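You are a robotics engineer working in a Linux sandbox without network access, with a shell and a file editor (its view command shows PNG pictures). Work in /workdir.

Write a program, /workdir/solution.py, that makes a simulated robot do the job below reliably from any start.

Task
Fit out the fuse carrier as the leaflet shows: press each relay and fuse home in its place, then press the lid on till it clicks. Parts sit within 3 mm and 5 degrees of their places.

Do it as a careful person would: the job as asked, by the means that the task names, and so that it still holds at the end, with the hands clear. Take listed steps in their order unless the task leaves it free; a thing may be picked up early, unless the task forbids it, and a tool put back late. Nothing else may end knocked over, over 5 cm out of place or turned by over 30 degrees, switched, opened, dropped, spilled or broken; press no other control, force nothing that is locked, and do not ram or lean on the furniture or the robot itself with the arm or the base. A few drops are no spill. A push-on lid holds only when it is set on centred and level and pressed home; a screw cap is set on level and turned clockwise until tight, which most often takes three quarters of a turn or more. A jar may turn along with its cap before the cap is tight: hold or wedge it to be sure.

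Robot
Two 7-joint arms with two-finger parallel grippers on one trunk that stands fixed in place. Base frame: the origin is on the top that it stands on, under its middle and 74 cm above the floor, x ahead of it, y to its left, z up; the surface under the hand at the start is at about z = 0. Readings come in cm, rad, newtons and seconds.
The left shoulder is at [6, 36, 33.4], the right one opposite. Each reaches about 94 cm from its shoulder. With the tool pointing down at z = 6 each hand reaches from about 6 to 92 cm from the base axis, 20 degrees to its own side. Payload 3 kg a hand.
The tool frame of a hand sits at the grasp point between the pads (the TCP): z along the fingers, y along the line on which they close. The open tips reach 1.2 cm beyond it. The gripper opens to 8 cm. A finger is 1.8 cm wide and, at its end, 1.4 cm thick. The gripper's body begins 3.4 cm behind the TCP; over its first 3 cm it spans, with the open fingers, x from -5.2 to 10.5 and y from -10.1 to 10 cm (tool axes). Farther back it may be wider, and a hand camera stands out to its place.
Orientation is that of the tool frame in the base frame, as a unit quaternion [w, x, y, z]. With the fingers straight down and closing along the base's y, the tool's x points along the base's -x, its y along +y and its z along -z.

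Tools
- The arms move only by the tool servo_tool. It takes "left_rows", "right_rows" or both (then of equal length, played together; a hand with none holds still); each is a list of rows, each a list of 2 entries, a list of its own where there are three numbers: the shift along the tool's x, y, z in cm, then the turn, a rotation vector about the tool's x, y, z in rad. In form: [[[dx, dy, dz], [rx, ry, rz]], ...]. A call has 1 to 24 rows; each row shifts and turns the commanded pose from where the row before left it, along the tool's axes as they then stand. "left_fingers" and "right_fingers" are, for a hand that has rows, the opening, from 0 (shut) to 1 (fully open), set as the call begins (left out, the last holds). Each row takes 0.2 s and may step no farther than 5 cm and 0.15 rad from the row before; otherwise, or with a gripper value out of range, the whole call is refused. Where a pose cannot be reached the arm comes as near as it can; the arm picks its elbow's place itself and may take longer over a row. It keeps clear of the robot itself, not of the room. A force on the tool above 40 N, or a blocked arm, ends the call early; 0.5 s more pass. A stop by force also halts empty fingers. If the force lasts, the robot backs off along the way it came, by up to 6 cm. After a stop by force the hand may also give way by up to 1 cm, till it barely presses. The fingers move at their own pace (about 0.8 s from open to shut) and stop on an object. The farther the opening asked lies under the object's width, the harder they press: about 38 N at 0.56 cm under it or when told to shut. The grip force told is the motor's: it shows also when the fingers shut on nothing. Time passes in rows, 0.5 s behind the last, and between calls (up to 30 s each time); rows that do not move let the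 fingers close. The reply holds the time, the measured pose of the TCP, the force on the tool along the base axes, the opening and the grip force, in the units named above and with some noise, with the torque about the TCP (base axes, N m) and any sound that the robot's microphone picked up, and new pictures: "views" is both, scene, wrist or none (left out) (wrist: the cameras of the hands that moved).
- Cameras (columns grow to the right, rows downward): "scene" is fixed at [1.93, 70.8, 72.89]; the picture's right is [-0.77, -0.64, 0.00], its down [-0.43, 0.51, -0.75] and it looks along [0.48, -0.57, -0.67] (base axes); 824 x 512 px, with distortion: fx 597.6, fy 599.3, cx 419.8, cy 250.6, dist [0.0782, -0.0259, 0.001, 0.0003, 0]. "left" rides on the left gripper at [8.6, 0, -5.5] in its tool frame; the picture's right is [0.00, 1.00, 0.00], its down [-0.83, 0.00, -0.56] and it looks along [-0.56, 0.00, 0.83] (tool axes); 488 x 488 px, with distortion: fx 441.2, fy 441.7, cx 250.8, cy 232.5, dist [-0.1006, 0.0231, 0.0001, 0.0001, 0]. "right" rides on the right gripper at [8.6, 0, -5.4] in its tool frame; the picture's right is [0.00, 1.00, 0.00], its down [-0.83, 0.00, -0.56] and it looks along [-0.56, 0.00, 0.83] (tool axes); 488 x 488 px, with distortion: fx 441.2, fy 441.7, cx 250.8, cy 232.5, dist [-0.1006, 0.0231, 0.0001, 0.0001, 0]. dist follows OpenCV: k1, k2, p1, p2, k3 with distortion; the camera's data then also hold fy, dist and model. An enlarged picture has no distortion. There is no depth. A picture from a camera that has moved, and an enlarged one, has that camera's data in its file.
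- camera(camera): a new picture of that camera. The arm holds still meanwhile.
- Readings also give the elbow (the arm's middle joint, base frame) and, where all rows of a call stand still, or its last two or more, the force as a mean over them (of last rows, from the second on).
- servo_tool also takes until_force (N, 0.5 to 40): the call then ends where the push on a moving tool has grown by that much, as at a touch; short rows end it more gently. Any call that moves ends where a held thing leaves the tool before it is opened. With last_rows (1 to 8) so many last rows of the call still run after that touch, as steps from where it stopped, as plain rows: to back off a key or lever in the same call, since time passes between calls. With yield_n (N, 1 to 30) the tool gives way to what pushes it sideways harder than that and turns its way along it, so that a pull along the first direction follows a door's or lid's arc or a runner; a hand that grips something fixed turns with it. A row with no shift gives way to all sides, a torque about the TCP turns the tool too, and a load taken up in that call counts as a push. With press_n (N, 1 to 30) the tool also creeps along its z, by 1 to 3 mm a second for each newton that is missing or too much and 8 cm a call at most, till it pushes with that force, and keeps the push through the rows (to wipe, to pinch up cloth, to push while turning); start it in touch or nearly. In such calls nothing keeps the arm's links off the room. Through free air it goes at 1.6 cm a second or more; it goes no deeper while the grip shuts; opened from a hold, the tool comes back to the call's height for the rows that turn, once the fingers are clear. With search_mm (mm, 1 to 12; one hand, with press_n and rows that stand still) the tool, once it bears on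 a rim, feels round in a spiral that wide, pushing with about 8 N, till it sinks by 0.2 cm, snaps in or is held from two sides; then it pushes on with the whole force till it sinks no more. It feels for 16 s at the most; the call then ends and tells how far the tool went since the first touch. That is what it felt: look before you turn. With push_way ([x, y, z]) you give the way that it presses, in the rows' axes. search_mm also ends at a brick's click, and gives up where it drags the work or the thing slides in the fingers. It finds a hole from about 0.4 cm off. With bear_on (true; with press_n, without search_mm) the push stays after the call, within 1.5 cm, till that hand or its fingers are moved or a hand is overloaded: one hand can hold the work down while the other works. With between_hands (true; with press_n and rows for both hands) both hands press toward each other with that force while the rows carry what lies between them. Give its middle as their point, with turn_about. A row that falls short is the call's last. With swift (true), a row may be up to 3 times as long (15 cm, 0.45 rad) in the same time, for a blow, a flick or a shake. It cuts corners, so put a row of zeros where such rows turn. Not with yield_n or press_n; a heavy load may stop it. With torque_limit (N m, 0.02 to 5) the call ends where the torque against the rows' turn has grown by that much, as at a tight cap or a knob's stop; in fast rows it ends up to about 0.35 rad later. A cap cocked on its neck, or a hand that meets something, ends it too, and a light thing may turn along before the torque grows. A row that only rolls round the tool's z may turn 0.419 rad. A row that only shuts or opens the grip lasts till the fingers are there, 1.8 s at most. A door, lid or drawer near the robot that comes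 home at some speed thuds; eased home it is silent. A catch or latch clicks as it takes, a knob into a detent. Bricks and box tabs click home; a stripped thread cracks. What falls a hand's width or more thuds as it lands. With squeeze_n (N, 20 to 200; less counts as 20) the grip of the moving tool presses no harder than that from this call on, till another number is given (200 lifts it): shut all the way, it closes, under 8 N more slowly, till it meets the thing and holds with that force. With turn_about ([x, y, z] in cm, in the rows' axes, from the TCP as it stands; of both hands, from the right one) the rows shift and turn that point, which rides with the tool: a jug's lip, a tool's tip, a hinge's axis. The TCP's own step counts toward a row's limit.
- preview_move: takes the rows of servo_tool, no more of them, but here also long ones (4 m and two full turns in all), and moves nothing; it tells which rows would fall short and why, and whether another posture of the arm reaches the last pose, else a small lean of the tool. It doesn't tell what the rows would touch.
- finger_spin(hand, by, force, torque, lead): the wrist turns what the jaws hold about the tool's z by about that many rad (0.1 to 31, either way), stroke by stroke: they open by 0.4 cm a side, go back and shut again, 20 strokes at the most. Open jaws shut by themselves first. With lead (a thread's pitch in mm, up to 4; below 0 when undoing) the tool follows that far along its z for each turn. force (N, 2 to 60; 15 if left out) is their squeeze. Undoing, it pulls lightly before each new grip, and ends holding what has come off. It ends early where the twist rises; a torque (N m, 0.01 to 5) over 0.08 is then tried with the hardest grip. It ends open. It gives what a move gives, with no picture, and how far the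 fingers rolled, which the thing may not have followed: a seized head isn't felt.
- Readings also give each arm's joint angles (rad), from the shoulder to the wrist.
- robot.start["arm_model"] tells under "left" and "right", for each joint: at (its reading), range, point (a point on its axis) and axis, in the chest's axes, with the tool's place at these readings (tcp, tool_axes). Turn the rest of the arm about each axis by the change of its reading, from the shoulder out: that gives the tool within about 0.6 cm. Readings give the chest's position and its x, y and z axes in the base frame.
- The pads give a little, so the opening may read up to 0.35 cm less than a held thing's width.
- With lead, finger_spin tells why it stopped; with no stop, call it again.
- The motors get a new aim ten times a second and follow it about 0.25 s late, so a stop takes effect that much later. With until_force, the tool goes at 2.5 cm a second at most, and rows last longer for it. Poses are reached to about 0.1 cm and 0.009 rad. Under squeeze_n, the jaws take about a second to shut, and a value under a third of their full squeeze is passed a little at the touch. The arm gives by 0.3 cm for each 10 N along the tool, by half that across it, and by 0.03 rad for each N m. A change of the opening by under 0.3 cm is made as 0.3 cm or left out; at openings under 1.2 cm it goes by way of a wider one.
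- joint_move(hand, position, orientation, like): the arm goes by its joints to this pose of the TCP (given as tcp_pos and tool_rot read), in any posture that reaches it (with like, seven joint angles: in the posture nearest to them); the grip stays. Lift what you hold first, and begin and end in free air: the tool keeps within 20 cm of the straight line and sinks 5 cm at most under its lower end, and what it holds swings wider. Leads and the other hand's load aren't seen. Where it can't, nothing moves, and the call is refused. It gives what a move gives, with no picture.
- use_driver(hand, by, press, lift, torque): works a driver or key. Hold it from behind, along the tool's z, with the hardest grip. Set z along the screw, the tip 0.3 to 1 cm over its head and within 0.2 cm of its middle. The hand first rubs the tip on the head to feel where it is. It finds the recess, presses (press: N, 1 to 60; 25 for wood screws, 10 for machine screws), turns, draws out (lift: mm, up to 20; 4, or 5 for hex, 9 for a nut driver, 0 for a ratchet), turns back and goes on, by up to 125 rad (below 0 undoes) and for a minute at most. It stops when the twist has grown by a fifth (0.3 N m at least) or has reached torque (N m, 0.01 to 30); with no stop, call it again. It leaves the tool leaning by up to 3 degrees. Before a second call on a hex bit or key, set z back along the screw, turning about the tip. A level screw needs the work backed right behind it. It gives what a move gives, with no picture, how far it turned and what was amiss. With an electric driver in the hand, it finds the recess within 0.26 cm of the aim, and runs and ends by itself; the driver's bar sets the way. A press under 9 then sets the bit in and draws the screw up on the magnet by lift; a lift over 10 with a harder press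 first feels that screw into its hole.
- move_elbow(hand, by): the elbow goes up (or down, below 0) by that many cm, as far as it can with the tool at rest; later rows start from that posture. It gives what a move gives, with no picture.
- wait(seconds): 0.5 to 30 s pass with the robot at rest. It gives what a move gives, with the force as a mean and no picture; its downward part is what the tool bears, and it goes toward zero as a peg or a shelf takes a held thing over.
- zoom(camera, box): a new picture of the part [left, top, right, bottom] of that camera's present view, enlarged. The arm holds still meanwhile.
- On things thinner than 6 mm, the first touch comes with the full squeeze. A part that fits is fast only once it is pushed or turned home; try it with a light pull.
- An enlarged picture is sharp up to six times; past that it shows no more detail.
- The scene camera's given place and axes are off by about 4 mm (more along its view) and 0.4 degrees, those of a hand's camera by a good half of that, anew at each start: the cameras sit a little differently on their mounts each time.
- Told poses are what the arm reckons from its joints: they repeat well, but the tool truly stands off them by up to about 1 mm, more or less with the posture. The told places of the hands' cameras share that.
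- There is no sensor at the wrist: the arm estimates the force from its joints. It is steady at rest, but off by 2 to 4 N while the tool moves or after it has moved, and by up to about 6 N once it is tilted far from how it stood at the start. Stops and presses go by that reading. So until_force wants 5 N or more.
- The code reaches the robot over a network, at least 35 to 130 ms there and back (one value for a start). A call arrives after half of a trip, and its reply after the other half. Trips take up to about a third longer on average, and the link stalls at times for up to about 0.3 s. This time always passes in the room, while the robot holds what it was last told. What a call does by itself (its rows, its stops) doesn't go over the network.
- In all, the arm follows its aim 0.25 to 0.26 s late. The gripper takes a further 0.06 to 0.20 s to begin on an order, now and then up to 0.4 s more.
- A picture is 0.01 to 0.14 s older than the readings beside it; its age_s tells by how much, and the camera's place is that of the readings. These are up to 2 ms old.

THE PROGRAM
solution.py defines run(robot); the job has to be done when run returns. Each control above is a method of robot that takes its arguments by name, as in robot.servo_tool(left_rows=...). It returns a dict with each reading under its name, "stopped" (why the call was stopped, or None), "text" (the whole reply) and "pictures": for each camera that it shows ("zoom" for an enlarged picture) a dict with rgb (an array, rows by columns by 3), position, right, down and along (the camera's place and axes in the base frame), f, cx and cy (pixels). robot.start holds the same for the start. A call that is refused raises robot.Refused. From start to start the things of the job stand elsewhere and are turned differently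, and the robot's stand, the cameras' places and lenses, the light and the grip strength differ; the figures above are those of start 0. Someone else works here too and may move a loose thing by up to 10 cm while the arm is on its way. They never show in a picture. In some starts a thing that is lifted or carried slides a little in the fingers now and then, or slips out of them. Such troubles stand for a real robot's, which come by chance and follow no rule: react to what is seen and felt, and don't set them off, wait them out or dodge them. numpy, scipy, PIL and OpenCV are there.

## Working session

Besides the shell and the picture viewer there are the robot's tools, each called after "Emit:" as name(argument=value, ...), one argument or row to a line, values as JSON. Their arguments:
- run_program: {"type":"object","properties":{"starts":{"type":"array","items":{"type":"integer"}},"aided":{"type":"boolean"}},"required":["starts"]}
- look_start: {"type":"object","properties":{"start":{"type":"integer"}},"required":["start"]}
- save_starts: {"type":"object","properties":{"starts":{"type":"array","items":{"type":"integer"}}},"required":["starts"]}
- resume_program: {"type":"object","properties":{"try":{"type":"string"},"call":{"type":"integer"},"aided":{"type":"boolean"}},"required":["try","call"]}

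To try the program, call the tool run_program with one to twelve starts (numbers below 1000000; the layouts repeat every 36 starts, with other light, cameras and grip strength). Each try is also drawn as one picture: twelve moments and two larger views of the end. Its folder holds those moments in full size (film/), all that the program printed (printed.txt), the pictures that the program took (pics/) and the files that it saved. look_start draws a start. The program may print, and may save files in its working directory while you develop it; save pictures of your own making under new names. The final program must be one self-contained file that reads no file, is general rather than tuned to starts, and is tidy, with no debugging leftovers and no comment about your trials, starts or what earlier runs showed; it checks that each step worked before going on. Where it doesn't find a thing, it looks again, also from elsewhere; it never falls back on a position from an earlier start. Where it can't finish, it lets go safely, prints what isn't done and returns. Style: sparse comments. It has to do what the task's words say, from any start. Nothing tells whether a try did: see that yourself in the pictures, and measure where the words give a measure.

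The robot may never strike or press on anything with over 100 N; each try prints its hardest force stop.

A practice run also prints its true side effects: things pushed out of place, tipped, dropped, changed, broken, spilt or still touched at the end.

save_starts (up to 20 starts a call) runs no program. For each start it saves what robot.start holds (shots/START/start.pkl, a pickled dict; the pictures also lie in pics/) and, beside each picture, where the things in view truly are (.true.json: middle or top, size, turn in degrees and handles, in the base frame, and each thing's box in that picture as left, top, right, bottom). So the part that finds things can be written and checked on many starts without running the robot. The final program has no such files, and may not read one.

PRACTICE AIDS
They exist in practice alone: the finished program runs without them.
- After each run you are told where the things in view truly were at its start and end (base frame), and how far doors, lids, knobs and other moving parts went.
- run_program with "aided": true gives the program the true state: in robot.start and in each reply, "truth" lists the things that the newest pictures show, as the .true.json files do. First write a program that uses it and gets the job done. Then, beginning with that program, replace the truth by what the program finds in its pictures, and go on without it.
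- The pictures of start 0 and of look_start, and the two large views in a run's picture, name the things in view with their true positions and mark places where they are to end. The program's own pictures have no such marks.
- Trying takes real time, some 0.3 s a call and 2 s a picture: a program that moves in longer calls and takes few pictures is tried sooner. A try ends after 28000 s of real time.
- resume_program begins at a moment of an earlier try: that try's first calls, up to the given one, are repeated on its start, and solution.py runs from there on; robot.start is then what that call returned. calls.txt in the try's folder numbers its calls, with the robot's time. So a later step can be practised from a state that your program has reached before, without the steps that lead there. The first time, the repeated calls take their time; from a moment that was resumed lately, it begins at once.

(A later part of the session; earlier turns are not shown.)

Emit:
run_program(
  starts=[1,2,5,9,11,13],
  aided=true,
)

```text
start 1: the program ran to its end; ended at 757 s after 629 calls; force stops 0; side effects: none; picture: runs/025_start1/film.png
truly, at the start (base frame, cm): green fan relay middle [31.4, 35.2, 1.4], turned -74.0 degrees; yellow fuel relay middle [25.4, 14.5, 1.8], turned 90.0 degrees; grey horn relay middle [10.0, 15.4, 1.4], turned 21.0 degrees; blue maxi fuse middle [18.3, -0.5, 0.4], turned 162.0 degrees; orange maxi fuse middle [37.7, -7.3, 0.7], turned 5.0 degrees; fuse carrier lid middle [48.6, -23.0, 3.1], turned -60.0 degrees; leaflet middle [47.6, 18.0, 13.3], turned -86.0 degrees
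truly, at the end (base frame, cm): fuse carrier lid middle [30.0, 3.0, 6.2], turned -90.0 degrees; drive gear middle [25.0, -101.0, 3.7], turned -77.0 degrees
[2.2, -0.7, 1.8] g 1.21  
  [704] se r  [27.25, -1.68, 11.43] F [-0.2, -2.1, 2.9] g 1.21  
   #107 seated orange r1.10 [27.2  -1.7   4.89] tilt 0 | err [ 0.   -0.1  -0.01] tilt 0
-- call 587
-- call 587
== take_lid
  [707] jo r  [50.24, -25.51, 25.94] F [0.3, -0.3, -1.0] g 1.21  
   lid 6 [ 48.49 -23.05   4.36] [ 0.    0.05 29.99]
  [709] se r {'f': 0.0} [50.24, -25.51, 25.94] F [0.6, -0.1, -0.9] g 0.0  
  [711] jo r  [29.95, 2.93, 18.02] F [-0.1, -1.3, 0.6] g 0.0  
   carrier right 3 [29.94  2.89  4.41] [-0.11  0.16  0.03]
   still yellow FUEL relay [9.69] [12.1]
   still green FAN relay [7.46] [12.31]
   still grey HORN relay [10.17] [11.35]
   still blue 60 A fuse [3.27] [4.51]
   still red 50 A fuse [3.19] [4.35]
   still orange 40 A fuse [3.69] [4.43]
  [714] se r {'f': 0.38} [30.0, 2.9, 18.02] F [-0.1, -1.1, 0.8] g 3.0  
  [715] jo r  [29.61, -2.83, 18.92] F [1.2, 0.1, 3.1] g 3.0  
  [717] jo r  [48.53, -23.06, 13.91] F [0.2, 0.5, 1.1] g 3.0  
   lid 6 [ 48.54 -23.04   4.46] [-0.03  0.09 30.05]
  [720] se r  [48.47, -23.08, 13.0] F [-1.1, -1.6, 2.8] g 3.0  
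  [723] se r {'until': 10.0} [48.59, -23.01, 6.01] F [2.8, -1.1, 1.7] g 3.0  
  [724] se r {'f': 0.0} [48.58, -23.0, 6.01] F [2.8, -1.3, 1.9] g 1.17  
  [725] se r  [48.49, -23.1, 12.99] F [2.0, -0.7, -0.1] g 1.17  
-- call 607
== press_lid
  [727] jo r  [42.25, -14.41, 22.85] F [2.2, -1.0, 0.8] g 1.17  
  [729] jo r  [30.02, 2.9, 15.56] F [2.4, -2.1, 0.7] g 1.17  
   lid held 4 [ 0.07 -0.02  0.11] [ 1.28  0.09 -0.12]
  [731] se r  [29.91, 2.99, 13.93] F [2.9, 0.2, 0.1] g 1.17  
  [734] se r {'until': 10.0} [29.89, 2.99, 10.53] F [1.8, -0.4, 1.2] g 1.17  
  [735] se r  [29.95, 2.91, 10.61] F [1.1, -0.1, 1.1] g 1.17  
  [738] se r {'press': 8.0} [29.96, 2.98, 9.67] F [3.2, 1.4, 2.0] g 1.17  
  [744] se r {'press': 10.0, 'search': 6.0} [30.12, 2.93, 9.24] F [-1.5, 1.8, 4.2] g 1.17 stopped in row 4 (right hand): it sank and bears again, or is held from two sides; the com the right tool went since the first touch: [0.13, -0.08, 0.06]
  [747] se r {'press': 30.0} [30.05, 3.02, 9.07] F [-7.1, -6.5, 29.5] g 1.17  heard: snap
  [748] se r {'f': 0.38} [30.05, 3.02, 9.07] F [2.2, 0.0, 2.7] g 2.96  
  [750] se r  [30.23, 2.94, 14.52] F [1.9, 1.1, 3.4] g 2.96  
  [750] se r  [29.98, 3.07, 15.41] F [0.2, 1.3, 1.3] g 2.96  
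-- call 625
  [753] jo r  [50.62, -31.97, 34.21] F [0.4, -0.3, 1.5] g 2.96  
  [757] jo r  [32.81, -69.8, 34.35] F [1.4, -0.1, 0.2] g 2.96  
All parts are home and the lid has clicked shut.

start 2: the program ran to its end; ended at 588 s after 478 calls; force stops 1, the hardest at 40 N; side effects: fc fuse is still touched; picture: runs/025_start2/film.png
truly, at the start (base frame, cm): green fan relay middle [14.3, 4.7, 1.4], turned -93.0 degrees; yellow fuel relay middle [29.9, 18.7, 1.4], turned -86.0 degrees; grey horn relay middle [0.7, 18.1, 1.4], turned 128.0 degrees; red maxi fuse middle [16.2, -14.1, 0.4], turned -146.0 degrees; blue maxi fuse middle [32.5, -40.2, 0.4], turned 122.0 degrees; orange maxi fuse middle [28.6, -11.7, 0.9], turned 83.0 degrees; fuse carrier lid middle [36.6, -24.2, 3.1], turned -22.0 degrees; leaflet middle [48.8, 13.0, 13.3], turned -73.0 degrees
truly, at the end (base frame, cm): green fan relay middle [27.4, 2.6, 5.2], turned -90.0 degrees; yellow fuel relay middle [27.4, -2.0, 5.2], turned -89.0 degrees; grey horn relay middle [27.4, -6.6, 5.2], turned -90.0 degrees; red maxi fuse middle [32.5, 69.5, 32.5], turned -38.0 degrees; blue maxi fuse middle [22.2, -2.0, 4.9], turned 90.0 degrees; orange maxi fuse middle [28.6, -11.7, 0.9], turned 83.0 degrees; fuse carrier lid middle [36.6, -24.2, 3.1], turned -22.0 degrees
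.3, -1.5, 0.7] g 4.56  
  [568] se l {'f': 0.0} [9.48, -17.42, 1.48] F [-0.4, -1.7, 0.9] g 2.83  
  [569] se l  [9.3, -16.96, 8.47] F [1.0, -1.2, -3.7] g 2.83  
-- call 460
   #106 held red r1.08 [  9.72 -17.7    7.2 ] tilt 87 | err [ 0.02 -0.1  -0.2 ] tilt 87 | slid [ 0.2  -0.   -0.17] [-0.24 -2.01  0.43]
== put_down red 50 A fuse
   plan_put_down 0.3s 
Trying again: found no room to lay the red 50 A fuse down
-- call 462
   #107 held red r1.08 [  9.74 -17.74   7.18] tilt 87 | err [ 0.04 -0.14 -0.22] tilt 87 | slid [ 0.02  0.   -0.05] [0.07 0.27 0.15]
== put_down red 50 A fuse
   plan_put_down 0.3s 
Trying again: found no room to lay the red 50 A fuse down
-- call 464
   #108 held red r1.09 [  9.74 -17.74   7.17] tilt 87 | err [ 0.04 -0.14 -0.23] tilt 87 | slid [ 0. -0. -0.] [ 0.1  -0.01  0.05]
== put_down red 50 A fuse
   plan_put_down 0.3s 
Trying again: found no room to lay the red 50 A fuse down
-- call 466
   #109 held red r1.10 [  9.74 -17.74   7.17] tilt 87 | err [ 0.04 -0.14 -0.23] tilt 87 | slid [ 0.  0. -0.] [0.09 0.01 0.05]
== put_down red 50 A fuse
   plan_put_down 0.3s 
Trying again: found no room to lay the red 50 A fuse down
-- call 468
== put_down red 50 A fuse
   plan_put_down 0.3s 
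Trying again: found no room to lay the red 50 A fuse down
-- call 468
== put_down red 50 A fuse
   plan_put_down 0.3s 
Trying again: found no room to lay the red 50 A fuse down
-- call 468
== put_down red 50 A fuse
   plan_put_down 0.3s 
Trying again: found no room to lay the red 50 A fuse down
-- call 468
== put_down red 50 A fuse
   plan_put_down 0.3s 
Trying again: found no room to lay the red 50 A fuse down
-- call 468
== put_down red 50 A fuse
   plan_put_down 0.3s 
Trying again: found no room to lay the red 50 A fuse down
-- call 468
== put_down red 50 A fuse
   plan_put_down 0.3s 
Trying again: found no room to lay the red 50 A fuse down
-- call 468
Giving up: dev: spinning
== put_down red 50 A fuse
   plan_put_down 0.3s 
found no room to lay the red 50 A fuse down
== put_down red 50 A fuse
   plan_put_down 0.3s 
found no room to lay the red 50 A fuse down
== put_down red 50 A fuse
   plan_put_down 0.3s 
found no room to lay the red 50 A fuse down
  [581] jo l  [9.23, -16.95, 14.43] F [-1.0, -0.8, -3.1] g 2.83  
  [583] jo l  [44.08, 22.44, 29.75] F [-0.3, -3.2, -1.5] g 2.79  
  [586] jo l  [26.03, 45.01, 35.91] F [1.3, -0.3, -0.7] g 2.79  
  [588] jo l  [32.81, 69.77, 34.29] F [1.7, -0.4, -0.7] g 2.79  
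Not fitted: red 50 A fuse, orange 40 A fuse, lid

start 5: the program ran to its end; ended at 1359 s after 899 calls; force stops 0; side effects: none; picture: runs/025_start5/film.png
truly, at the start (base frame, cm): green fan relay middle [27.8, 3.2, 1.9], turned 150.0 degrees; yellow fuel relay middle [41.6, 8.8, 1.4], turned -132.0 degrees; grey horn relay middle [33.7, 13.7, 1.4], turned -32.0 degrees; red maxi fuse middle [12.2, -14.9, 0.4], turned 173.0 degrees; blue maxi fuse middle [28.6, -21.3, 0.4], turned 40.0 degrees; orange maxi fuse middle [12.9, -25.5, 0.4], turned -114.0 degrees; fuse carrier lid middle [42.8, -33.7, 3.1], turned 163.0 degrees; leaflet middle [57.0, 1.9, 13.3], turned -85.0 degrees
truly, at the end (base frame, cm): green fan relay middle [32.4, -2.4, 5.2], turned -90.0 degrees; yellow fuel relay middle [32.4, -7.0, 5.2], turned -90.0 degrees; grey horn relay middle [32.4, -11.6, 5.2], turned -90.0 degrees; red maxi fuse middle [27.2, -2.4, 4.9], turned 90.0 degrees; blue maxi fuse middle [27.2, -7.1, 4.9], turned 90.0 degrees; orange maxi fuse middle [12.9, -25.5, 0.4], turned -114.0 degrees; fuse carrier lid middle [42.8, -33.7, 3.1], turned 163.0 degrees
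0.2, -0.1] g 0.0  
  [1324] jo l  [15.89, -19.17, 31.07] F [0.5, 0.9, -0.6] g 0.0  
   #174 examine orange r1.10 [ 12.9  -25.5    0.43] tilt 89 | err [-0.   -0.    0.03] tilt 87
== pick_up orange 40 A fuse
   plan_pick 0.1s None
   plan_drag 5.6s ('left', np.float64(21.0), array([ 0., 10.,  0.]), array([-0.31, -0.26, -0.91]))
== drag orange 40 A fuse
  [1331] se l {'f': 0.0} [15.95, -19.14, 31.08] F [0.6, 1.2, -0.7] g 0.0  
   PV left hand would fall short: row 1 (row 1: the arm would meet the robot's body; short by 6.2 cm and 0.14 rad; no clear posture reaches the last pose from here; it does with the tool turned by [-0.244, 0.035, 0.07] rad about the base axes)
Trying again: the left arm has no posture for that place
-- call 881
== find orange 40 A fuse
  [1333] jo l  [16.03, -19.2, 31.07] F [0.6, 0.9, -1.0] g 0.0  
   #176 examine orange r1.11 [ 12.92 -25.42   0.42] tilt 90 | err [0.02 0.08 0.02] tilt 87
== pick_up orange 40 A fuse
   plan_pick 0.1s None
   plan_drag 6.2s ('left', np.float64(21.1), array([2.59, 9.66, 0.  ]), array([-0.54, -0.45, -0.71]))
== drag orange 40 A fuse
  [1341] se l {'f': 0.0} [16.02, -19.2, 31.07] F [0.4, 1.0, -1.0] g 0.0  
   PV left hand would fall short: row 1 (row 1: the arm would meet the other arm; short by 18.1 cm and 1.71 rad; no clear posture reaches the last pose from here; it does with the tool turned by [-0.227, 0.052, 0.14] rad about the base axes)
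Trying again: the left arm has no posture for that place
-- call 888
== find orange 40 A fuse
  [1343] jo l  [15.95, -19.14, 31.08] F [1.6, 0.3, -0.8] g 0.0  
   #178 examine orange r1.10 [ 12.92 -25.42   0.42] tilt 89 | err [0.02 0.08 0.02] tilt 87
== pick_up orange 40 A fuse
   plan_pick 0.1s None
   plan_drag 6.3s ('right', np.float64(21.8), array([ 0., 10.,  0.]), array([-0.35, -0.61, -0.71]))
== drag orange 40 A fuse
  [1353] jo l  [18.36, -6.42, 35.57] F [0.2, 0.5, 0.2] g 0.0  
  [1356] jo l  [48.62, 27.21, 34.0] F [0.8, -0.4, -0.8] g 0.0  
  [1358] jo l  [32.78, 69.81, 34.3] F [1.4, -1.5, -0.1] g 0.0  
  [1359] se r {'f': 0.0} [32.8, -69.75, 34.29] F [-1.9, -2.5, 3.0] g 0.0  
   PV right hand would fall short: row 1 (row 1: the arm would meet the robot's body; short by 20.8 cm and 0.698 rad; no clear posture reaches the last pose from here; it does with the tool turned by [-0.227, -0.017, 0.122] rad about the base axes)
Trying again: the right arm has no posture for that place
Giving up: the orange 40 A fuse could not be fitted
Not fitted: orange 40 A fuse, lid

start 9: the program ran to its end; ended at 1400 s after 1121 calls; force stops 0; side effects: none; picture: runs/025_start9/film.png
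truly, at the start (base frame, cm): green fan relay middle [17.9, 10.1, 1.4], turned -162.0 degrees; yellow fuel relay middle [13.4, -7.0, 1.4], turned 139.0 degrees; grey horn relay middle [6.3, 15.8, 1.4], turned 163.0 degrees; red maxi fuse middle [15.5, -24.6, 0.4], turned 51.0 degrees; blue maxi fuse middle [32.6, 4.8, 0.6], turned -40.0 degrees; orange maxi fuse middle [17.2, -40.8, 0.4], turned -22.0 degrees; fuse carrier lid middle [48.9, -29.0, 3.1], turned 143.0 degrees; leaflet middle [52.3, 5.2, 13.3], turned -105.0 degrees
truly, at the end (base frame, cm): green fan relay middle [32.4, -2.4, 5.2], turned -89.0 degrees; yellow fuel relay middle [32.4, -7.0, 5.2], turned -90.0 degrees; grey horn relay middle [32.4, -11.6, 5.2], turned -90.0 degrees; red maxi fuse middle [27.2, -2.4, 4.9], turned 90.0 degrees; blue maxi fuse middle [27.2, -7.0, 4.9], turned 90.0 degrees; orange maxi fuse middle [17.4, -40.9, 0.4], turned -21.0 degrees; fuse carrier lid middle [48.9, -29.0, 3.1], turned 143.0 degrees
, -2.2, 3.6] g 0.0  
  [1357] se r {'until': 10.0} [17.2, -40.82, 3.05] F [-1.1, -1.3, 2.9] g 0.0  
  [1358] se r {'press': 7.0} [17.2, -40.85, 2.81] F [-1.1, -1.4, 3.5] g 0.0  
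  [1363] se r {'press': 7.0} [17.2, -50.86, 2.02] F [-1.3, -0.5, 4.1] g 0.0  
  [1364] se r  [17.19, -50.74, 9.43] F [-2.2, -1.4, 2.5] g 0.0  
-- call 1087
== find orange 40 A fuse
  [1368] jo r  [16.85, -69.52, 23.03] F [-1.0, -1.6, 2.7] g 0.0  
  [1369] jo r  [18.57, -54.01, 19.94] F [-1.9, -2.6, 2.7] g 0.0  
   #210 examine orange r1.04 [ 17.36 -40.73   0.45] tilt 89 | err [-0.04  0.17  0.05] tilt 87
== pick_up orange 40 A fuse
   plan_pick 0.1s None
   plan_drag 0.8s ('right', np.float64(43.3), array([ 5.  , -8.66,  0.  ]), array([-0.63,  0.37, -0.68]))
== drag orange 40 A fuse
  [1372] se r {'f': 0.0} [18.58, -53.99, 19.92] F [-2.2, -1.9, 3.0] g 0.0  
   PV right hand would fall short: row 1 (row 1: the arm would meet the robot's body; short by 1.8 cm and 0.07 rad; no clear posture reaches the last pose from here; it does with the tool turned by [-0.07, 0.192, 0.157] rad about the base axes)
Trying again: the right arm has no posture for that place
-- call 1095
== find orange 40 A fuse
  [1374] jo r  [27.49, -45.03, 36.54] F [-2.0, -2.0, 2.5] g 0.0  
   #212 examine orange r1.15 [ 17.31 -40.78   0.44] tilt 90 | err [-0.09  0.12  0.04] tilt 87
== pick_up orange 40 A fuse
   plan_pick 0.1s None
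   plan_drag 0.9s ('right', np.float64(43.9), array([ 5.  , -8.66,  0.  ]), array([-0.57,  0.46, -0.68]))
== drag orange 40 A fuse
  [1377] se r {'f': 0.0} [27.49, -45.04, 36.55] F [-1.8, -1.9, 1.9] g 0.0  
  [1379] jo r  [35.52, -42.85, 24.02] F [-1.3, -1.9, 3.6] g 0.0  
  [1381] jo r  [17.38, -42.47, 9.5] F [-0.5, -1.3, 3.7] g 0.0  
   #213 again orange r1.13 [ 17.25 -40.66   0.4 ] tilt 88 | err [-0.15  0.24  0.  ] tilt 87
   #213 again2 orange r1.12 [ 17.25 -40.66   0.43] tilt 90 | err [-0.15  0.24  0.03] tilt 87
  [1382] se r  [17.26, -42.35, 9.49] F [-2.0, -1.3, 3.8] g 0.0  
  [1386] se r {'until': 10.0} [17.22, -42.4, 3.06] F [-1.6, -2.0, 5.2] g 0.0  
  [1387] se r {'press': 7.0} [17.22, -42.37, 2.89] F [-1.9, -1.0, 4.8] g 0.0  
  [1392] se r {'press': 7.0} [22.26, -51.11, 2.05] F [-1.8, -2.1, 3.9] g 0.0  
Giving up: the orange 40 A fuse could not be fitted
  [1393] se r  [22.31, -51.07, 9.48] F [-1.4, -2.3, 2.9] g 0.0  
  [1396] jo r  [23.54, -62.4, 15.45] F [-1.7, -1.8, 0.0] g 0.0  
  [1400] jo r  [32.83, -69.8, 34.29] F [-2.8, -2.5, 1.7] g 0.0  
Not fitted: orange 40 A fuse, lid

start 11: the program ran to its end; ended at 980 s after 779 calls; force stops 2, the hardest at 48 N; side effects: none; picture: runs/025_start11/film.png
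truly, at the start (base frame, cm): green fan relay middle [37.5, -3.4, 1.8], turned 0.0 degrees; yellow fuel relay middle [34.8, 15.4, 1.4], turned 104.0 degrees; grey horn relay middle [19.0, 14.2, 1.4], turned -9.0 degrees; red maxi fuse middle [31.3, -20.9, 0.4], turned 0.0 degrees; blue maxi fuse middle [18.5, -17.8, 0.4], turned -133.0 degrees; orange maxi fuse middle [16.9, -27.4, 0.4], turned -86.0 degrees; fuse carrier lid middle [39.8, -34.0, 3.1], turned -6.0 degrees; leaflet middle [53.9, 3.2, 13.3], turned -78.0 degrees
truly, at the end (base frame, cm): fuse carrier lid middle [30.0, -7.0, 6.2], turned 90.0 degrees
.4, -5.3, 29.1] g 0.77  heard: snap
  [933] se r {'f': 0.15} [27.26, -11.54, 6.23] F [1.7, -0.7, 1.9] g 1.17  
  [934] se r  [27.25, -11.58, 10.17] F [0.8, -1.5, -1.0] g 1.17  
  [935] se r  [27.27, -11.5, 11.02] F [1.2, -0.9, -1.2] g 1.17  
   #143 seated orange r1.11 [ 27.22 -11.56   4.86] tilt 0 | err [ 0.02 -0.06 -0.04] tilt 0
-- call 737
-- call 737
== take_lid
  [938] jo r  [36.29, -34.19, 25.88] F [1.8, -1.1, 1.3] g 1.17  
   lid 6 [ 39.92 -34.06   4.35] [  0.01   0.01 -96.24]
  [939] se r {'f': 0.0} [36.35, -34.17, 25.83] F [1.2, -1.1, 1.2] g 0.0  
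  [941] jo r  [29.98, -6.96, 17.95] F [0.9, -1.7, -1.3] g 0.0  
   carrier right 3 [29.98 -6.99  4.42] [-0.08  0.08  0.03]
   still yellow FUEL relay [9.65] [12.21]
   still green FAN relay [8.11] [12.41]
   still grey HORN relay [10.09] [11.42]
   still blue 60 A fuse [2.99] [4.46]
   still red 50 A fuse [3.04] [4.3]
   still orange 40 A fuse [3.28] [4.37]
  [944] se r {'f': 0.38} [30.0, -6.98, 17.96] F [0.9, -1.7, -1.2] g 3.0  
  [946] jo r  [39.89, -34.09, 13.9] F [1.6, 0.0, -0.2] g 3.0  
   lid 6 [ 39.9  -34.01   4.44] [ -0.19   0.07 -96.24]
  [948] se r  [39.94, -34.03, 12.99] F [2.0, -1.3, 1.3] g 3.0  
  [951] se r {'until': 10.0} [39.96, -33.97, 6.0] F [1.1, 0.1, 0.8] g 3.0  
  [952] se r {'f': 0.0} [39.93, -33.97, 5.99] F [1.1, -0.2, 0.6] g 1.14  
  [954] se r  [39.85, -34.01, 12.98] F [1.0, -1.3, -1.3] g 1.14  
-- call 756
== press_lid
  [956] jo r  [33.3, -15.97, 18.71] F [-0.1, -2.8, -1.2] g 1.14  
  [957] jo r  [30.02, -7.02, 15.55] F [1.5, -2.2, 0.0] g 1.14  
   lid held 4 [-0.06 -0.05  0.05] [0.49 0.02 0.15]
  [959] se r  [29.96, -6.9, 14.01] F [2.2, -3.0, -1.3] g 1.14  
  [962] se r {'until': 10.0} [30.03, -6.92, 10.59] F [0.5, -1.5, -0.1] g 1.14  
  [963] se r  [30.07, -6.89, 10.68] F [0.5, -1.1, -0.7] g 1.14  
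  [965] se r  [30.07, -6.88, 10.65] F [0.5, -1.1, -1.2] g 1.14  
  [966] se r  [29.92, -6.88, 10.6] F [1.3, -1.2, -0.8] g 1.14  
  [968] se r {'press': 8.0} [30.0, -6.83, 9.34] F [2.4, -0.9, 0.7] g 1.14  
  [971] se r {'press': 30.0} [30.04, -6.84, 9.04] F [-4.4, -7.2, 30.2] g 1.14  heard: snap
  [972] se r {'f': 0.38} [30.03, -6.86, 9.04] F [0.8, -1.7, 1.6] g 2.95  
  [973] se r  [29.91, -6.85, 14.54] F [0.9, -1.4, -1.3] g 2.95  
  [974] se r  [30.07, -6.9, 15.5] F [-0.5, -1.7, -1.4] g 2.95  
-- call 776
  [977] jo r  [48.07, -36.54, 22.43] F [1.3, 0.1, -0.2] g 2.95  
  [980] jo r  [32.8, -69.75, 34.28] F [1.7, -1.7, -0.3] g 2.95  
All parts are home and the lid has clicked shut.

start 13: the program ran to its end; ended at 685 s after 535 calls; force stops 0; side effects: none; picture: runs/025_start13/film.png
truly, at the start (base frame, cm): green fan relay middle [36.8, 28.1, 1.4], turned -85.0 degrees; yellow fuel relay middle [33.5, 37.9, 1.4], turned 111.0 degrees; grey horn relay middle [36.1, 18.2, 1.4], turned 70.0 degrees; blue maxi fuse middle [35.4, -17.3, 0.4], turned 90.0 degrees; fuse carrier lid middle [47.3, -21.1, 3.1], turned 100.0 degrees; leaflet middle [54.6, 14.5, 13.3], turned -79.0 degrees
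truly, at the end (base frame, cm): fuse carrier lid middle [30.0, 3.0, 6.2], turned 90.0 degrees; drive gear middle [25.0, -101.0, 3.7], turned -77.0 degrees
6.11] F [1.3, 0.5, -0.3] g 1.18  
  [631] se r  [27.26, -1.54, 9.86] F [0.6, -1.2, -0.7] g 1.18  
  [632] se r  [27.34, -1.48, 10.9] F [0.9, -0.4, -0.2] g 1.18  
   #88 seated orange r1.04 [27.21 -1.63  4.89] tilt 1 | err [ 0.01 -0.03 -0.01] tilt 0
-- call 494
-- call 494
== take_lid
  [634] jo r  [43.79, -21.42, 25.84] F [1.5, 0.5, 0.1] g 1.18  
   lid 6 [ 47.37 -21.17   4.33] [ 0.09  0.18 10.  ]
  [636] se r {'f': 0.0} [43.79, -21.42, 25.84] F [1.4, 0.4, 0.1] g 0.0  
  [638] jo r  [29.99, 2.94, 18.05] F [1.3, -0.2, -0.6] g 0.0  
   carrier right 3 [29.96  2.93  4.41] [ 0.17 -0.07 -0.27]
   still yellow FUEL relay [9.83] [12.21]
   still green FAN relay [7.33] [12.4]
   still grey HORN relay [10.12] [11.42]
   still blue 60 A fuse [2.64] [4.51]
   still red 50 A fuse [3.69] [4.36]
   still orange 40 A fuse [2.78] [4.43]
  [641] se r {'f': 0.38} [29.99, 2.94, 18.04] F [1.2, -0.2, -0.5] g 3.0  
  [643] jo r  [47.32, -21.2, 13.89] F [1.8, 1.0, 0.8] g 3.0  
   lid 6 [ 47.28 -21.06   4.46] [ 0.02 -0.15  9.87]
  [645] se r  [47.37, -21.0, 13.03] F [0.1, 0.2, 1.4] g 3.0  
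  [649] se r {'until': 10.0} [47.24, -21.15, 6.0] F [0.5, 1.1, 1.6] g 3.0  
  [650] se r {'f': 0.0} [47.24, -21.15, 5.97] F [1.0, 1.3, 1.4] g 1.15  
  [651] se r  [47.26, -21.03, 13.04] F [1.3, 0.8, -0.3] g 1.15  
-- call 513
== press_lid
  [653] jo r  [38.56, -9.06, 18.32] F [0.9, 0.0, -0.4] g 1.15  
  [654] jo r  [29.88, 2.82, 15.52] F [1.8, 1.1, -0.4] g 1.15  
   lid held 4 [-0.05 -0.01  0.08] [ 0.83  0.12 -0.31]
  [657] se r  [29.96, 2.9, 13.98] F [1.7, 0.6, 0.3] g 1.15  
  [660] se r {'until': 10.0} [29.94, 2.86, 10.53] F [1.2, 0.6, 0.0] g 1.15  
  [661] se r  [29.95, 2.86, 10.55] F [1.3, 0.6, 0.0] g 1.15  
  [664] se r {'press': 8.0} [29.99, 2.92, 9.56] F [-0.1, 3.3, 1.5] g 1.15  
  [673] se r {'press': 10.0, 'search': 6.0} [30.0, 2.97, 9.05] F [1.1, 1.5, 1.4] g 1.15 stopped in row 4 (right hand): it sank and bears again, or is held from two sides; the com the right tool went since the first touch: [-0.03, 0.04, -0.11]|heard: snap
  [675] se r {'press': 30.0} [30.0, 2.98, 9.04] F [-4.4, -7.2, 26.7] g 1.15  
  [677] se r {'f': 0.38} [30.0, 2.97, 9.04] F [1.3, 0.9, 0.9] g 2.95  
  [678] se r  [29.97, 2.93, 14.45] F [0.8, 0.4, -0.6] g 2.95  
  [679] se r  [30.02, 3.02, 15.41] F [0.0, 1.4, 0.2] g 2.95  
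-- call 531
  [682] jo r  [52.01, -33.71, 23.63] F [-0.1, 0.4, -0.8] g 2.95  
  [685] jo r  [32.77, -69.77, 34.26] F [2.3, 1.4, -1.4] g 2.95  
All parts are home and the lid has clicked shut.
```

```bash
cd /workdir; grep -A1 "^[0-9][0-9]:" tmp/mem.txt | grep Mem | awk '{print $3}' | sort -n | tail -1; sed -n 20,26p tmp/mem.txt; for s in 1 2 5 9 11 13; do echo "## $s $(stat -c %y runs/025_start$s/v000.png | cut -c12-19) $(stat -c %y runs/025_start$s/printed.txt | cut -c12-19)"; grep "Trying again" runs/025_start$s/printed.txt | cut -c14-110| sort | uniq -c | sort -rn | head -8; done
```

```text
1245
Mem:            3984        1120        2623          13         470        2864
  RSS %CPU COMMAND
23:03:32
Mem:            3984        1126        2604          13         484        2858
## 1 23:00:19 23:13:02
      1  the right hand did not close squarely on the blue 60 A fuse
      1  the left arm could not travel: the left arm did not arrive (stopped (left hand): the held thing 
      1  the blue 60 A fuse has slipped out
## 2 23:00:00 23:10:13
     10  found no room to lay the red 50 A fuse down
      2  the grey HORN relay is not where it was
      1  the yellow FUEL relay is not where it was
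      1  the yellow FUEL relay has slipped out
      1  the right arm has no posture for that place
## 5 22:59:59 23:23:04
     26  the left arm has no posture for that place
     22  the right arm has no posture for that place
## 9 23:00:00 23:19:55
     12  the right arm has no posture for that place
     10  the right arm cannot get there
      7  the orange 40 A fuse is not where it was
      1  the yellow FUEL relay has slipped out
      1  the right arm could not travel: the right arm did not arrive (stopped (right hand): the held thi
      1  the green FAN relay has slipped out
## 11 23:00:19 23:16:22
      5  the green FAN relay has slipped out
      3  the right arm has no posture for that place
      3  the left arm has no posture for that place
      1  the right arm could not travel: the right arm did not arrive (stopped (right hand): the held thi
      1  the left arm could not travel: no clear way
## 13 23:00:02 23:11:04
```

```bash
cd /workdir && grep -n "== drag orange" -B1 -A14 runs/025_start9/printed.txt | grep -v "again2\|^--" | cut -c1-170 | sed 's/np.float64//g; s/array//g' | head -75; grep "plan_drag" runs/025_start5/printed.txt | sed 's/np.float64//g; s/array//g' | head -14; grep "PV" runs/025_start5/printed.txt | cut -c1-250 | tail -8
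```

```text
391-   plan_drag 0.9s ('right', (8.1), ([ 5.  , -8.66,  0.  ]), ([-0.45,  0.54, -0.71]))
392:== drag orange 40 A fuse
393-  [552] se r {'f': 0.0} [27.83, -44.18, 36.5] F [-1.2, -1.0, 3.2] g 0.0  
394-   PV right hand would fall short: row 1 (row 1: the arm would meet the robot's body; short by 0.8 cm and 0.017 rad; no clear posture reaches the last pose from here;
395-Trying again: the right arm has no posture for that place
396--- call 444
397-== find orange 40 A fuse
398-  [553] jo r  [27.83, -44.18, 36.5] F [-1.2, -1.0, 3.3] g 0.0  
399-   #85 examine orange r1.17 [ 17.04 -40.7    0.46] tilt 90 | err [-0.16  0.1   0.06] tilt 87
400-== pick_up orange 40 A fuse
401-   plan_pick 0.1s None
402-   plan_drag 0.8s ('right', (8.8), ([ 5.  , -8.66,  0.  ]), ([-0.7 ,  0.12, -0.71]))
403:== drag orange 40 A fuse
404-  [555] se r {'f': 0.0} [27.83, -44.18, 36.5] F [-1.2, -1.0, 3.2] g 0.0  
405-   PV right hand would fall short: row 1 (row 1: the arm would meet the robot's body; short by 1.0 cm and 0.017 rad; no clear posture reaches the last pose from here;
406-Trying again: the right arm has no posture for that place
407--- call 451
408-== find orange 40 A fuse
409-  [557] jo r  [27.83, -44.18, 36.5] F [-1.2, -0.9, 3.2] g 0.0  
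410-   #87 examine orange r1.17 [ 17.04 -40.69   0.46] tilt 90 | err [-0.16  0.11  0.06] tilt 87
411-== pick_up orange 40 A fuse
412-   plan_pick 0.1s None
413-   plan_drag 0.8s ('right', (9.9), ([ 5.  , -8.66,  0.  ]), ([-0.61,  0.35, -0.71]))
414:== drag orange 40 A fuse
415-  [559] se r {'f': 0.0} [27.83, -44.18, 36.5] F [-1.2, -1.0, 3.2] g 0.0  
416-  [563] jo r  [21.55, -43.86, 13.52] F [-0.9, -2.0, 3.0] g 0.0  
417-  [564] jo r  [17.83, -41.68, 9.29] F [0.0, -1.4, 3.1] g 0.0  
418-   #88 again orange r1.07 [ 17.05 -40.55   0.37] tilt 89 | err [-0.15  0.25 -0.03] tilt 87
420-  [565] se r  [17.79, -41.58, 9.32] F [-0.3, -1.6, 3.8] g 0.0  
421-  [568] se r {'until': 10.0} [17.87, -41.49, 2.83] F [-0.2, -2.8, 4.7] g 0.0  
422-  [570] se r {'press': 7.0} [17.86, -41.51, 2.73] F [0.0, -2.4, 4.3] g 0.0  
423-  [574] se r {'press': 7.0} [22.97, -50.24, 1.89] F [-1.0, -1.5, 3.8] g 0.0  
424-  [576] se r  [22.91, -50.22, 9.31] F [-1.3, -1.7, 3.3] g 0.0  
425--- call 468
426-== find orange 40 A fuse
427-  [577] jo r  [31.48, -55.24, 19.18] F [-1.4, -1.5, 1.7] g 0.0  
428-  [579] jo r  [22.54, -48.15, 12.33] F [-0.2, -3.2, 5.1] g 0.0  
433-   plan_drag 0.8s ('right', (10.7), ([ 5.  , -8.66,  0.  ]), ([-0.48,  0.55, -0.68]))
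434:== drag orange 40 A fuse
435-  [584] se r {'f': 0.0} [24.52, -51.47, 19.94] F [-0.4, -1.6, 1.7] g 0.0  
436-   PV right hand would fall short: row 1 (row 1: the arm would meet the robot's body; short by 0.8 cm and 0.017 rad; no clear posture reaches the last pose from here;
437-Trying again: the right arm has no posture for that place
438--- call 477
439-== find orange 40 A fuse
440-  [586] jo r  [27.5, -45.01, 36.47] F [-0.9, -1.3, 1.8] g 0.0  
441-   #92 examine orange r1.15 [ 17.14 -40.63   0.44] tilt 90 | err [-0.06  0.17  0.04] tilt 87
442-== pick_up orange 40 A fuse
443-   plan_pick 0.1s None
444-   plan_drag 0.8s ('right', (11.8), ([ 5.  , -8.66,  0.  ]), ([-0.7 ,  0.12, -0.71]))
445:== drag orange 40 A fuse
446-  [588] se r {'f': 0.0} [27.51, -45.04, 36.46] F [-0.7, -1.4, 2.1] g 0.0  
447-   PV right hand would fall short: row 1 (row 1: the arm would meet the robot's body; short by 0.8 cm and 0.017 rad; no clear posture reaches the last pose from here;
448-Trying again: the right arm has no posture for that place
449--- call 484
450-== find orange 40 A fuse
451-  [590] jo r  [27.51, -45.04, 36.46] F [-0.7, -1.4, 2.2] g 0.0  
452-   #94 examine orange r1.16 [ 17.13 -40.63   0.44] tilt 90 | err [-0.07  0.17  0.04] tilt 87
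453-== pick_up orange 40 A fuse
454-   plan_pick 0.1s None
455-   plan_drag 0.8s ('right', (12.8), ([ 5.  , -8.66,  0.  ]), ([-0.54,  0.45, -0.71]))
456:== drag orange 40 A fuse
457-  [592] se r {'f': 0.0} [27.51, -45.04, 36.46] F [-0.7, -1.4, 2.2] g 0.0  
458-  [595] jo r  [35.93, -41.86, 23.73] F [-1.2, -1.7, 5.2] g 0.0  
459-  [597] jo r  [17.87, -41.7, 9.26] F [-0.2, -2.7, 4.9] g 0.0  
460-   #95 again orange r1.12 [ 17.09 -40.53   0.34] tilt 89 | err [-0.11  0.27 -0.06] tilt 87
462-  [598] se r  [17.92, -41.58, 9.39] F [-0.8, -3.0, 4.4] g 0.0  
463-   PV right hand would fall short: row 4, 5 (row 4: the arm would meet the robot's body; short by 0.9 cm and 0.0 rad; no clear posture reaches the last pose from here
464-Trying again: the right arm cannot get there
465-  [599] se r  [17.92, -41.58, 9.39] F [-0.8, -3.0, 4.5] g 0.0  
466--- call 497
467-== find orange 40 A fuse
468-  [602] jo r  [31.96, -53.49, 27.82] F [-0.6, -3.1, 3.4] g 0.0  
469-  [604] jo r  [27.1, -47.93, 19.01] F [-1.3, -3.9, 4.5] g 0.0  
470-  [606] jo r  [30.39, -51.44, 35.52] F [-0.6, -0.1, -0.4] g 0.0  
474-   plan_drag 1.2s ('right', (10.5), ([ 5.  , -8.66,  0.  ]), ([-0.37,  0.63, -0.68]))
   plan_drag 2.3s ('right', (2.3), ([-9.96,  5.75,  0.  ]), ([ 0.,  0., -1.]))
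   plan_drag 4.8s ('right', (6.4), ([ 0., 10.,  0.]), ([-0.55, -0.48, -0.68]))
   plan_drag 4.3s ('left', (6.9), ([ 0., 10.,  0.]), ([-0.63, -0.37, -0.68]))
   plan_drag 4.5s ('right', (7.3), ([2.59, 9.66, 0.  ]), ([-0.01, -0.73, -0.68]))
   plan_drag 5.1s ('right', (8.9), ([ 0., 10.,  0.]), ([-0.63, -0.37, -0.68]))
   plan_drag 5.4s ('left', (9.2), ([2.59, 9.66, 0.  ]), ([-0.01, -0.73, -0.68]))
   plan_drag 5.4s ('left', (9.4), ([ 0., 10.,  0.]), ([-0.63, -0.37, -0.68]))
   plan_drag 5.6s ('right', (9.8), ([ 0., 10.,  0.]), ([-0.14, -0.72, -0.68]))
   plan_drag 5.6s ('right', (9.8), ([2.59, 9.66, 0.  ]), ([-0.36, -0.64, -0.68]))
   plan_drag 5.6s ('left', (10.5), ([ 0., 10.,  0.]), ([-0.35, -0.2 , -0.91]))
   plan_drag 5.4s ('right', (11.5), ([ 0., 10.,  0.]), ([-0.55, -0.48, -0.68]))
   plan_drag 5.7s ('left', (12.0), ([2.59, 9.66, 0.  ]), ([-0.46, -0.57, -0.68]))
   plan_drag 5.5s ('right', (12.1), ([2.59, 9.66, 0.  ]), ([-0.01, -0.73, -0.68]))
   plan_drag 5.6s ('left', (12.4), ([2.59, 9.66, 0.  ]), ([-0.01, -0.73, -0.68]))
   PV right hand would fall short: row 1 (row 1: the arm would meet the robot's body; short by 23.5 cm and 0.803 rad; no clear posture reaches the last pose from here; it does with the tool turned by [-0.209, -0.122, 0.105] rad about the base axes)
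   PV left hand would fall short: row 1 (row 1: the arm would meet the other arm; short by 18.1 cm and 1.937 rad; no clear posture reaches the last pose from here; it does with the tool turned by [-0.454, 0.192, -0.192] rad about the base axes)
   PV left hand would fall short: row 1 (row 1: the arm would meet the robot's body; short by 0.6 cm and 0.017 rad; no clear posture reaches the last pose from here; it does with the tool turned by [-0.262, 0.0, 0.0] rad about the base axes)
   PV right hand would fall short: row 1 (row 1: the arm would meet the robot's body; short by 22.8 cm and 0.96 rad; no clear posture reaches the last pose from here; it does with the tool turned by [-0.157, -0.122, 0.157] rad about the base axes)
   PV right hand would fall short: row 1 (row 1: the arm would meet the robot's body; short by 20.2 cm and 0.559 rad; no clear posture reaches the last pose from here; it does with the tool turned by [-0.227, 0.07, 0.105] rad about the base axes)
   PV left hand would fall short: row 1 (row 1: the arm would meet the robot's body; short by 6.2 cm and 0.14 rad; no clear posture reaches the last pose from here; it does with the tool turned by [-0.244, 0.035, 0.07] rad about the base axes)
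   PV left hand would fall short: row 1 (row 1: the arm would meet the other arm; short by 18.1 cm and 1.71 rad; no clear posture reaches the last pose from here; it does with the tool turned by [-0.227, 0.052, 0.14] rad about the base axes)
   PV right hand would fall short: row 1 (row 1: the arm would meet the robot's body; short by 20.8 cm and 0.698 rad; no clear posture reaches the last pose from here; it does with the tool turned by [-0.227, -0.017, 0.122] rad about the base axes)
```

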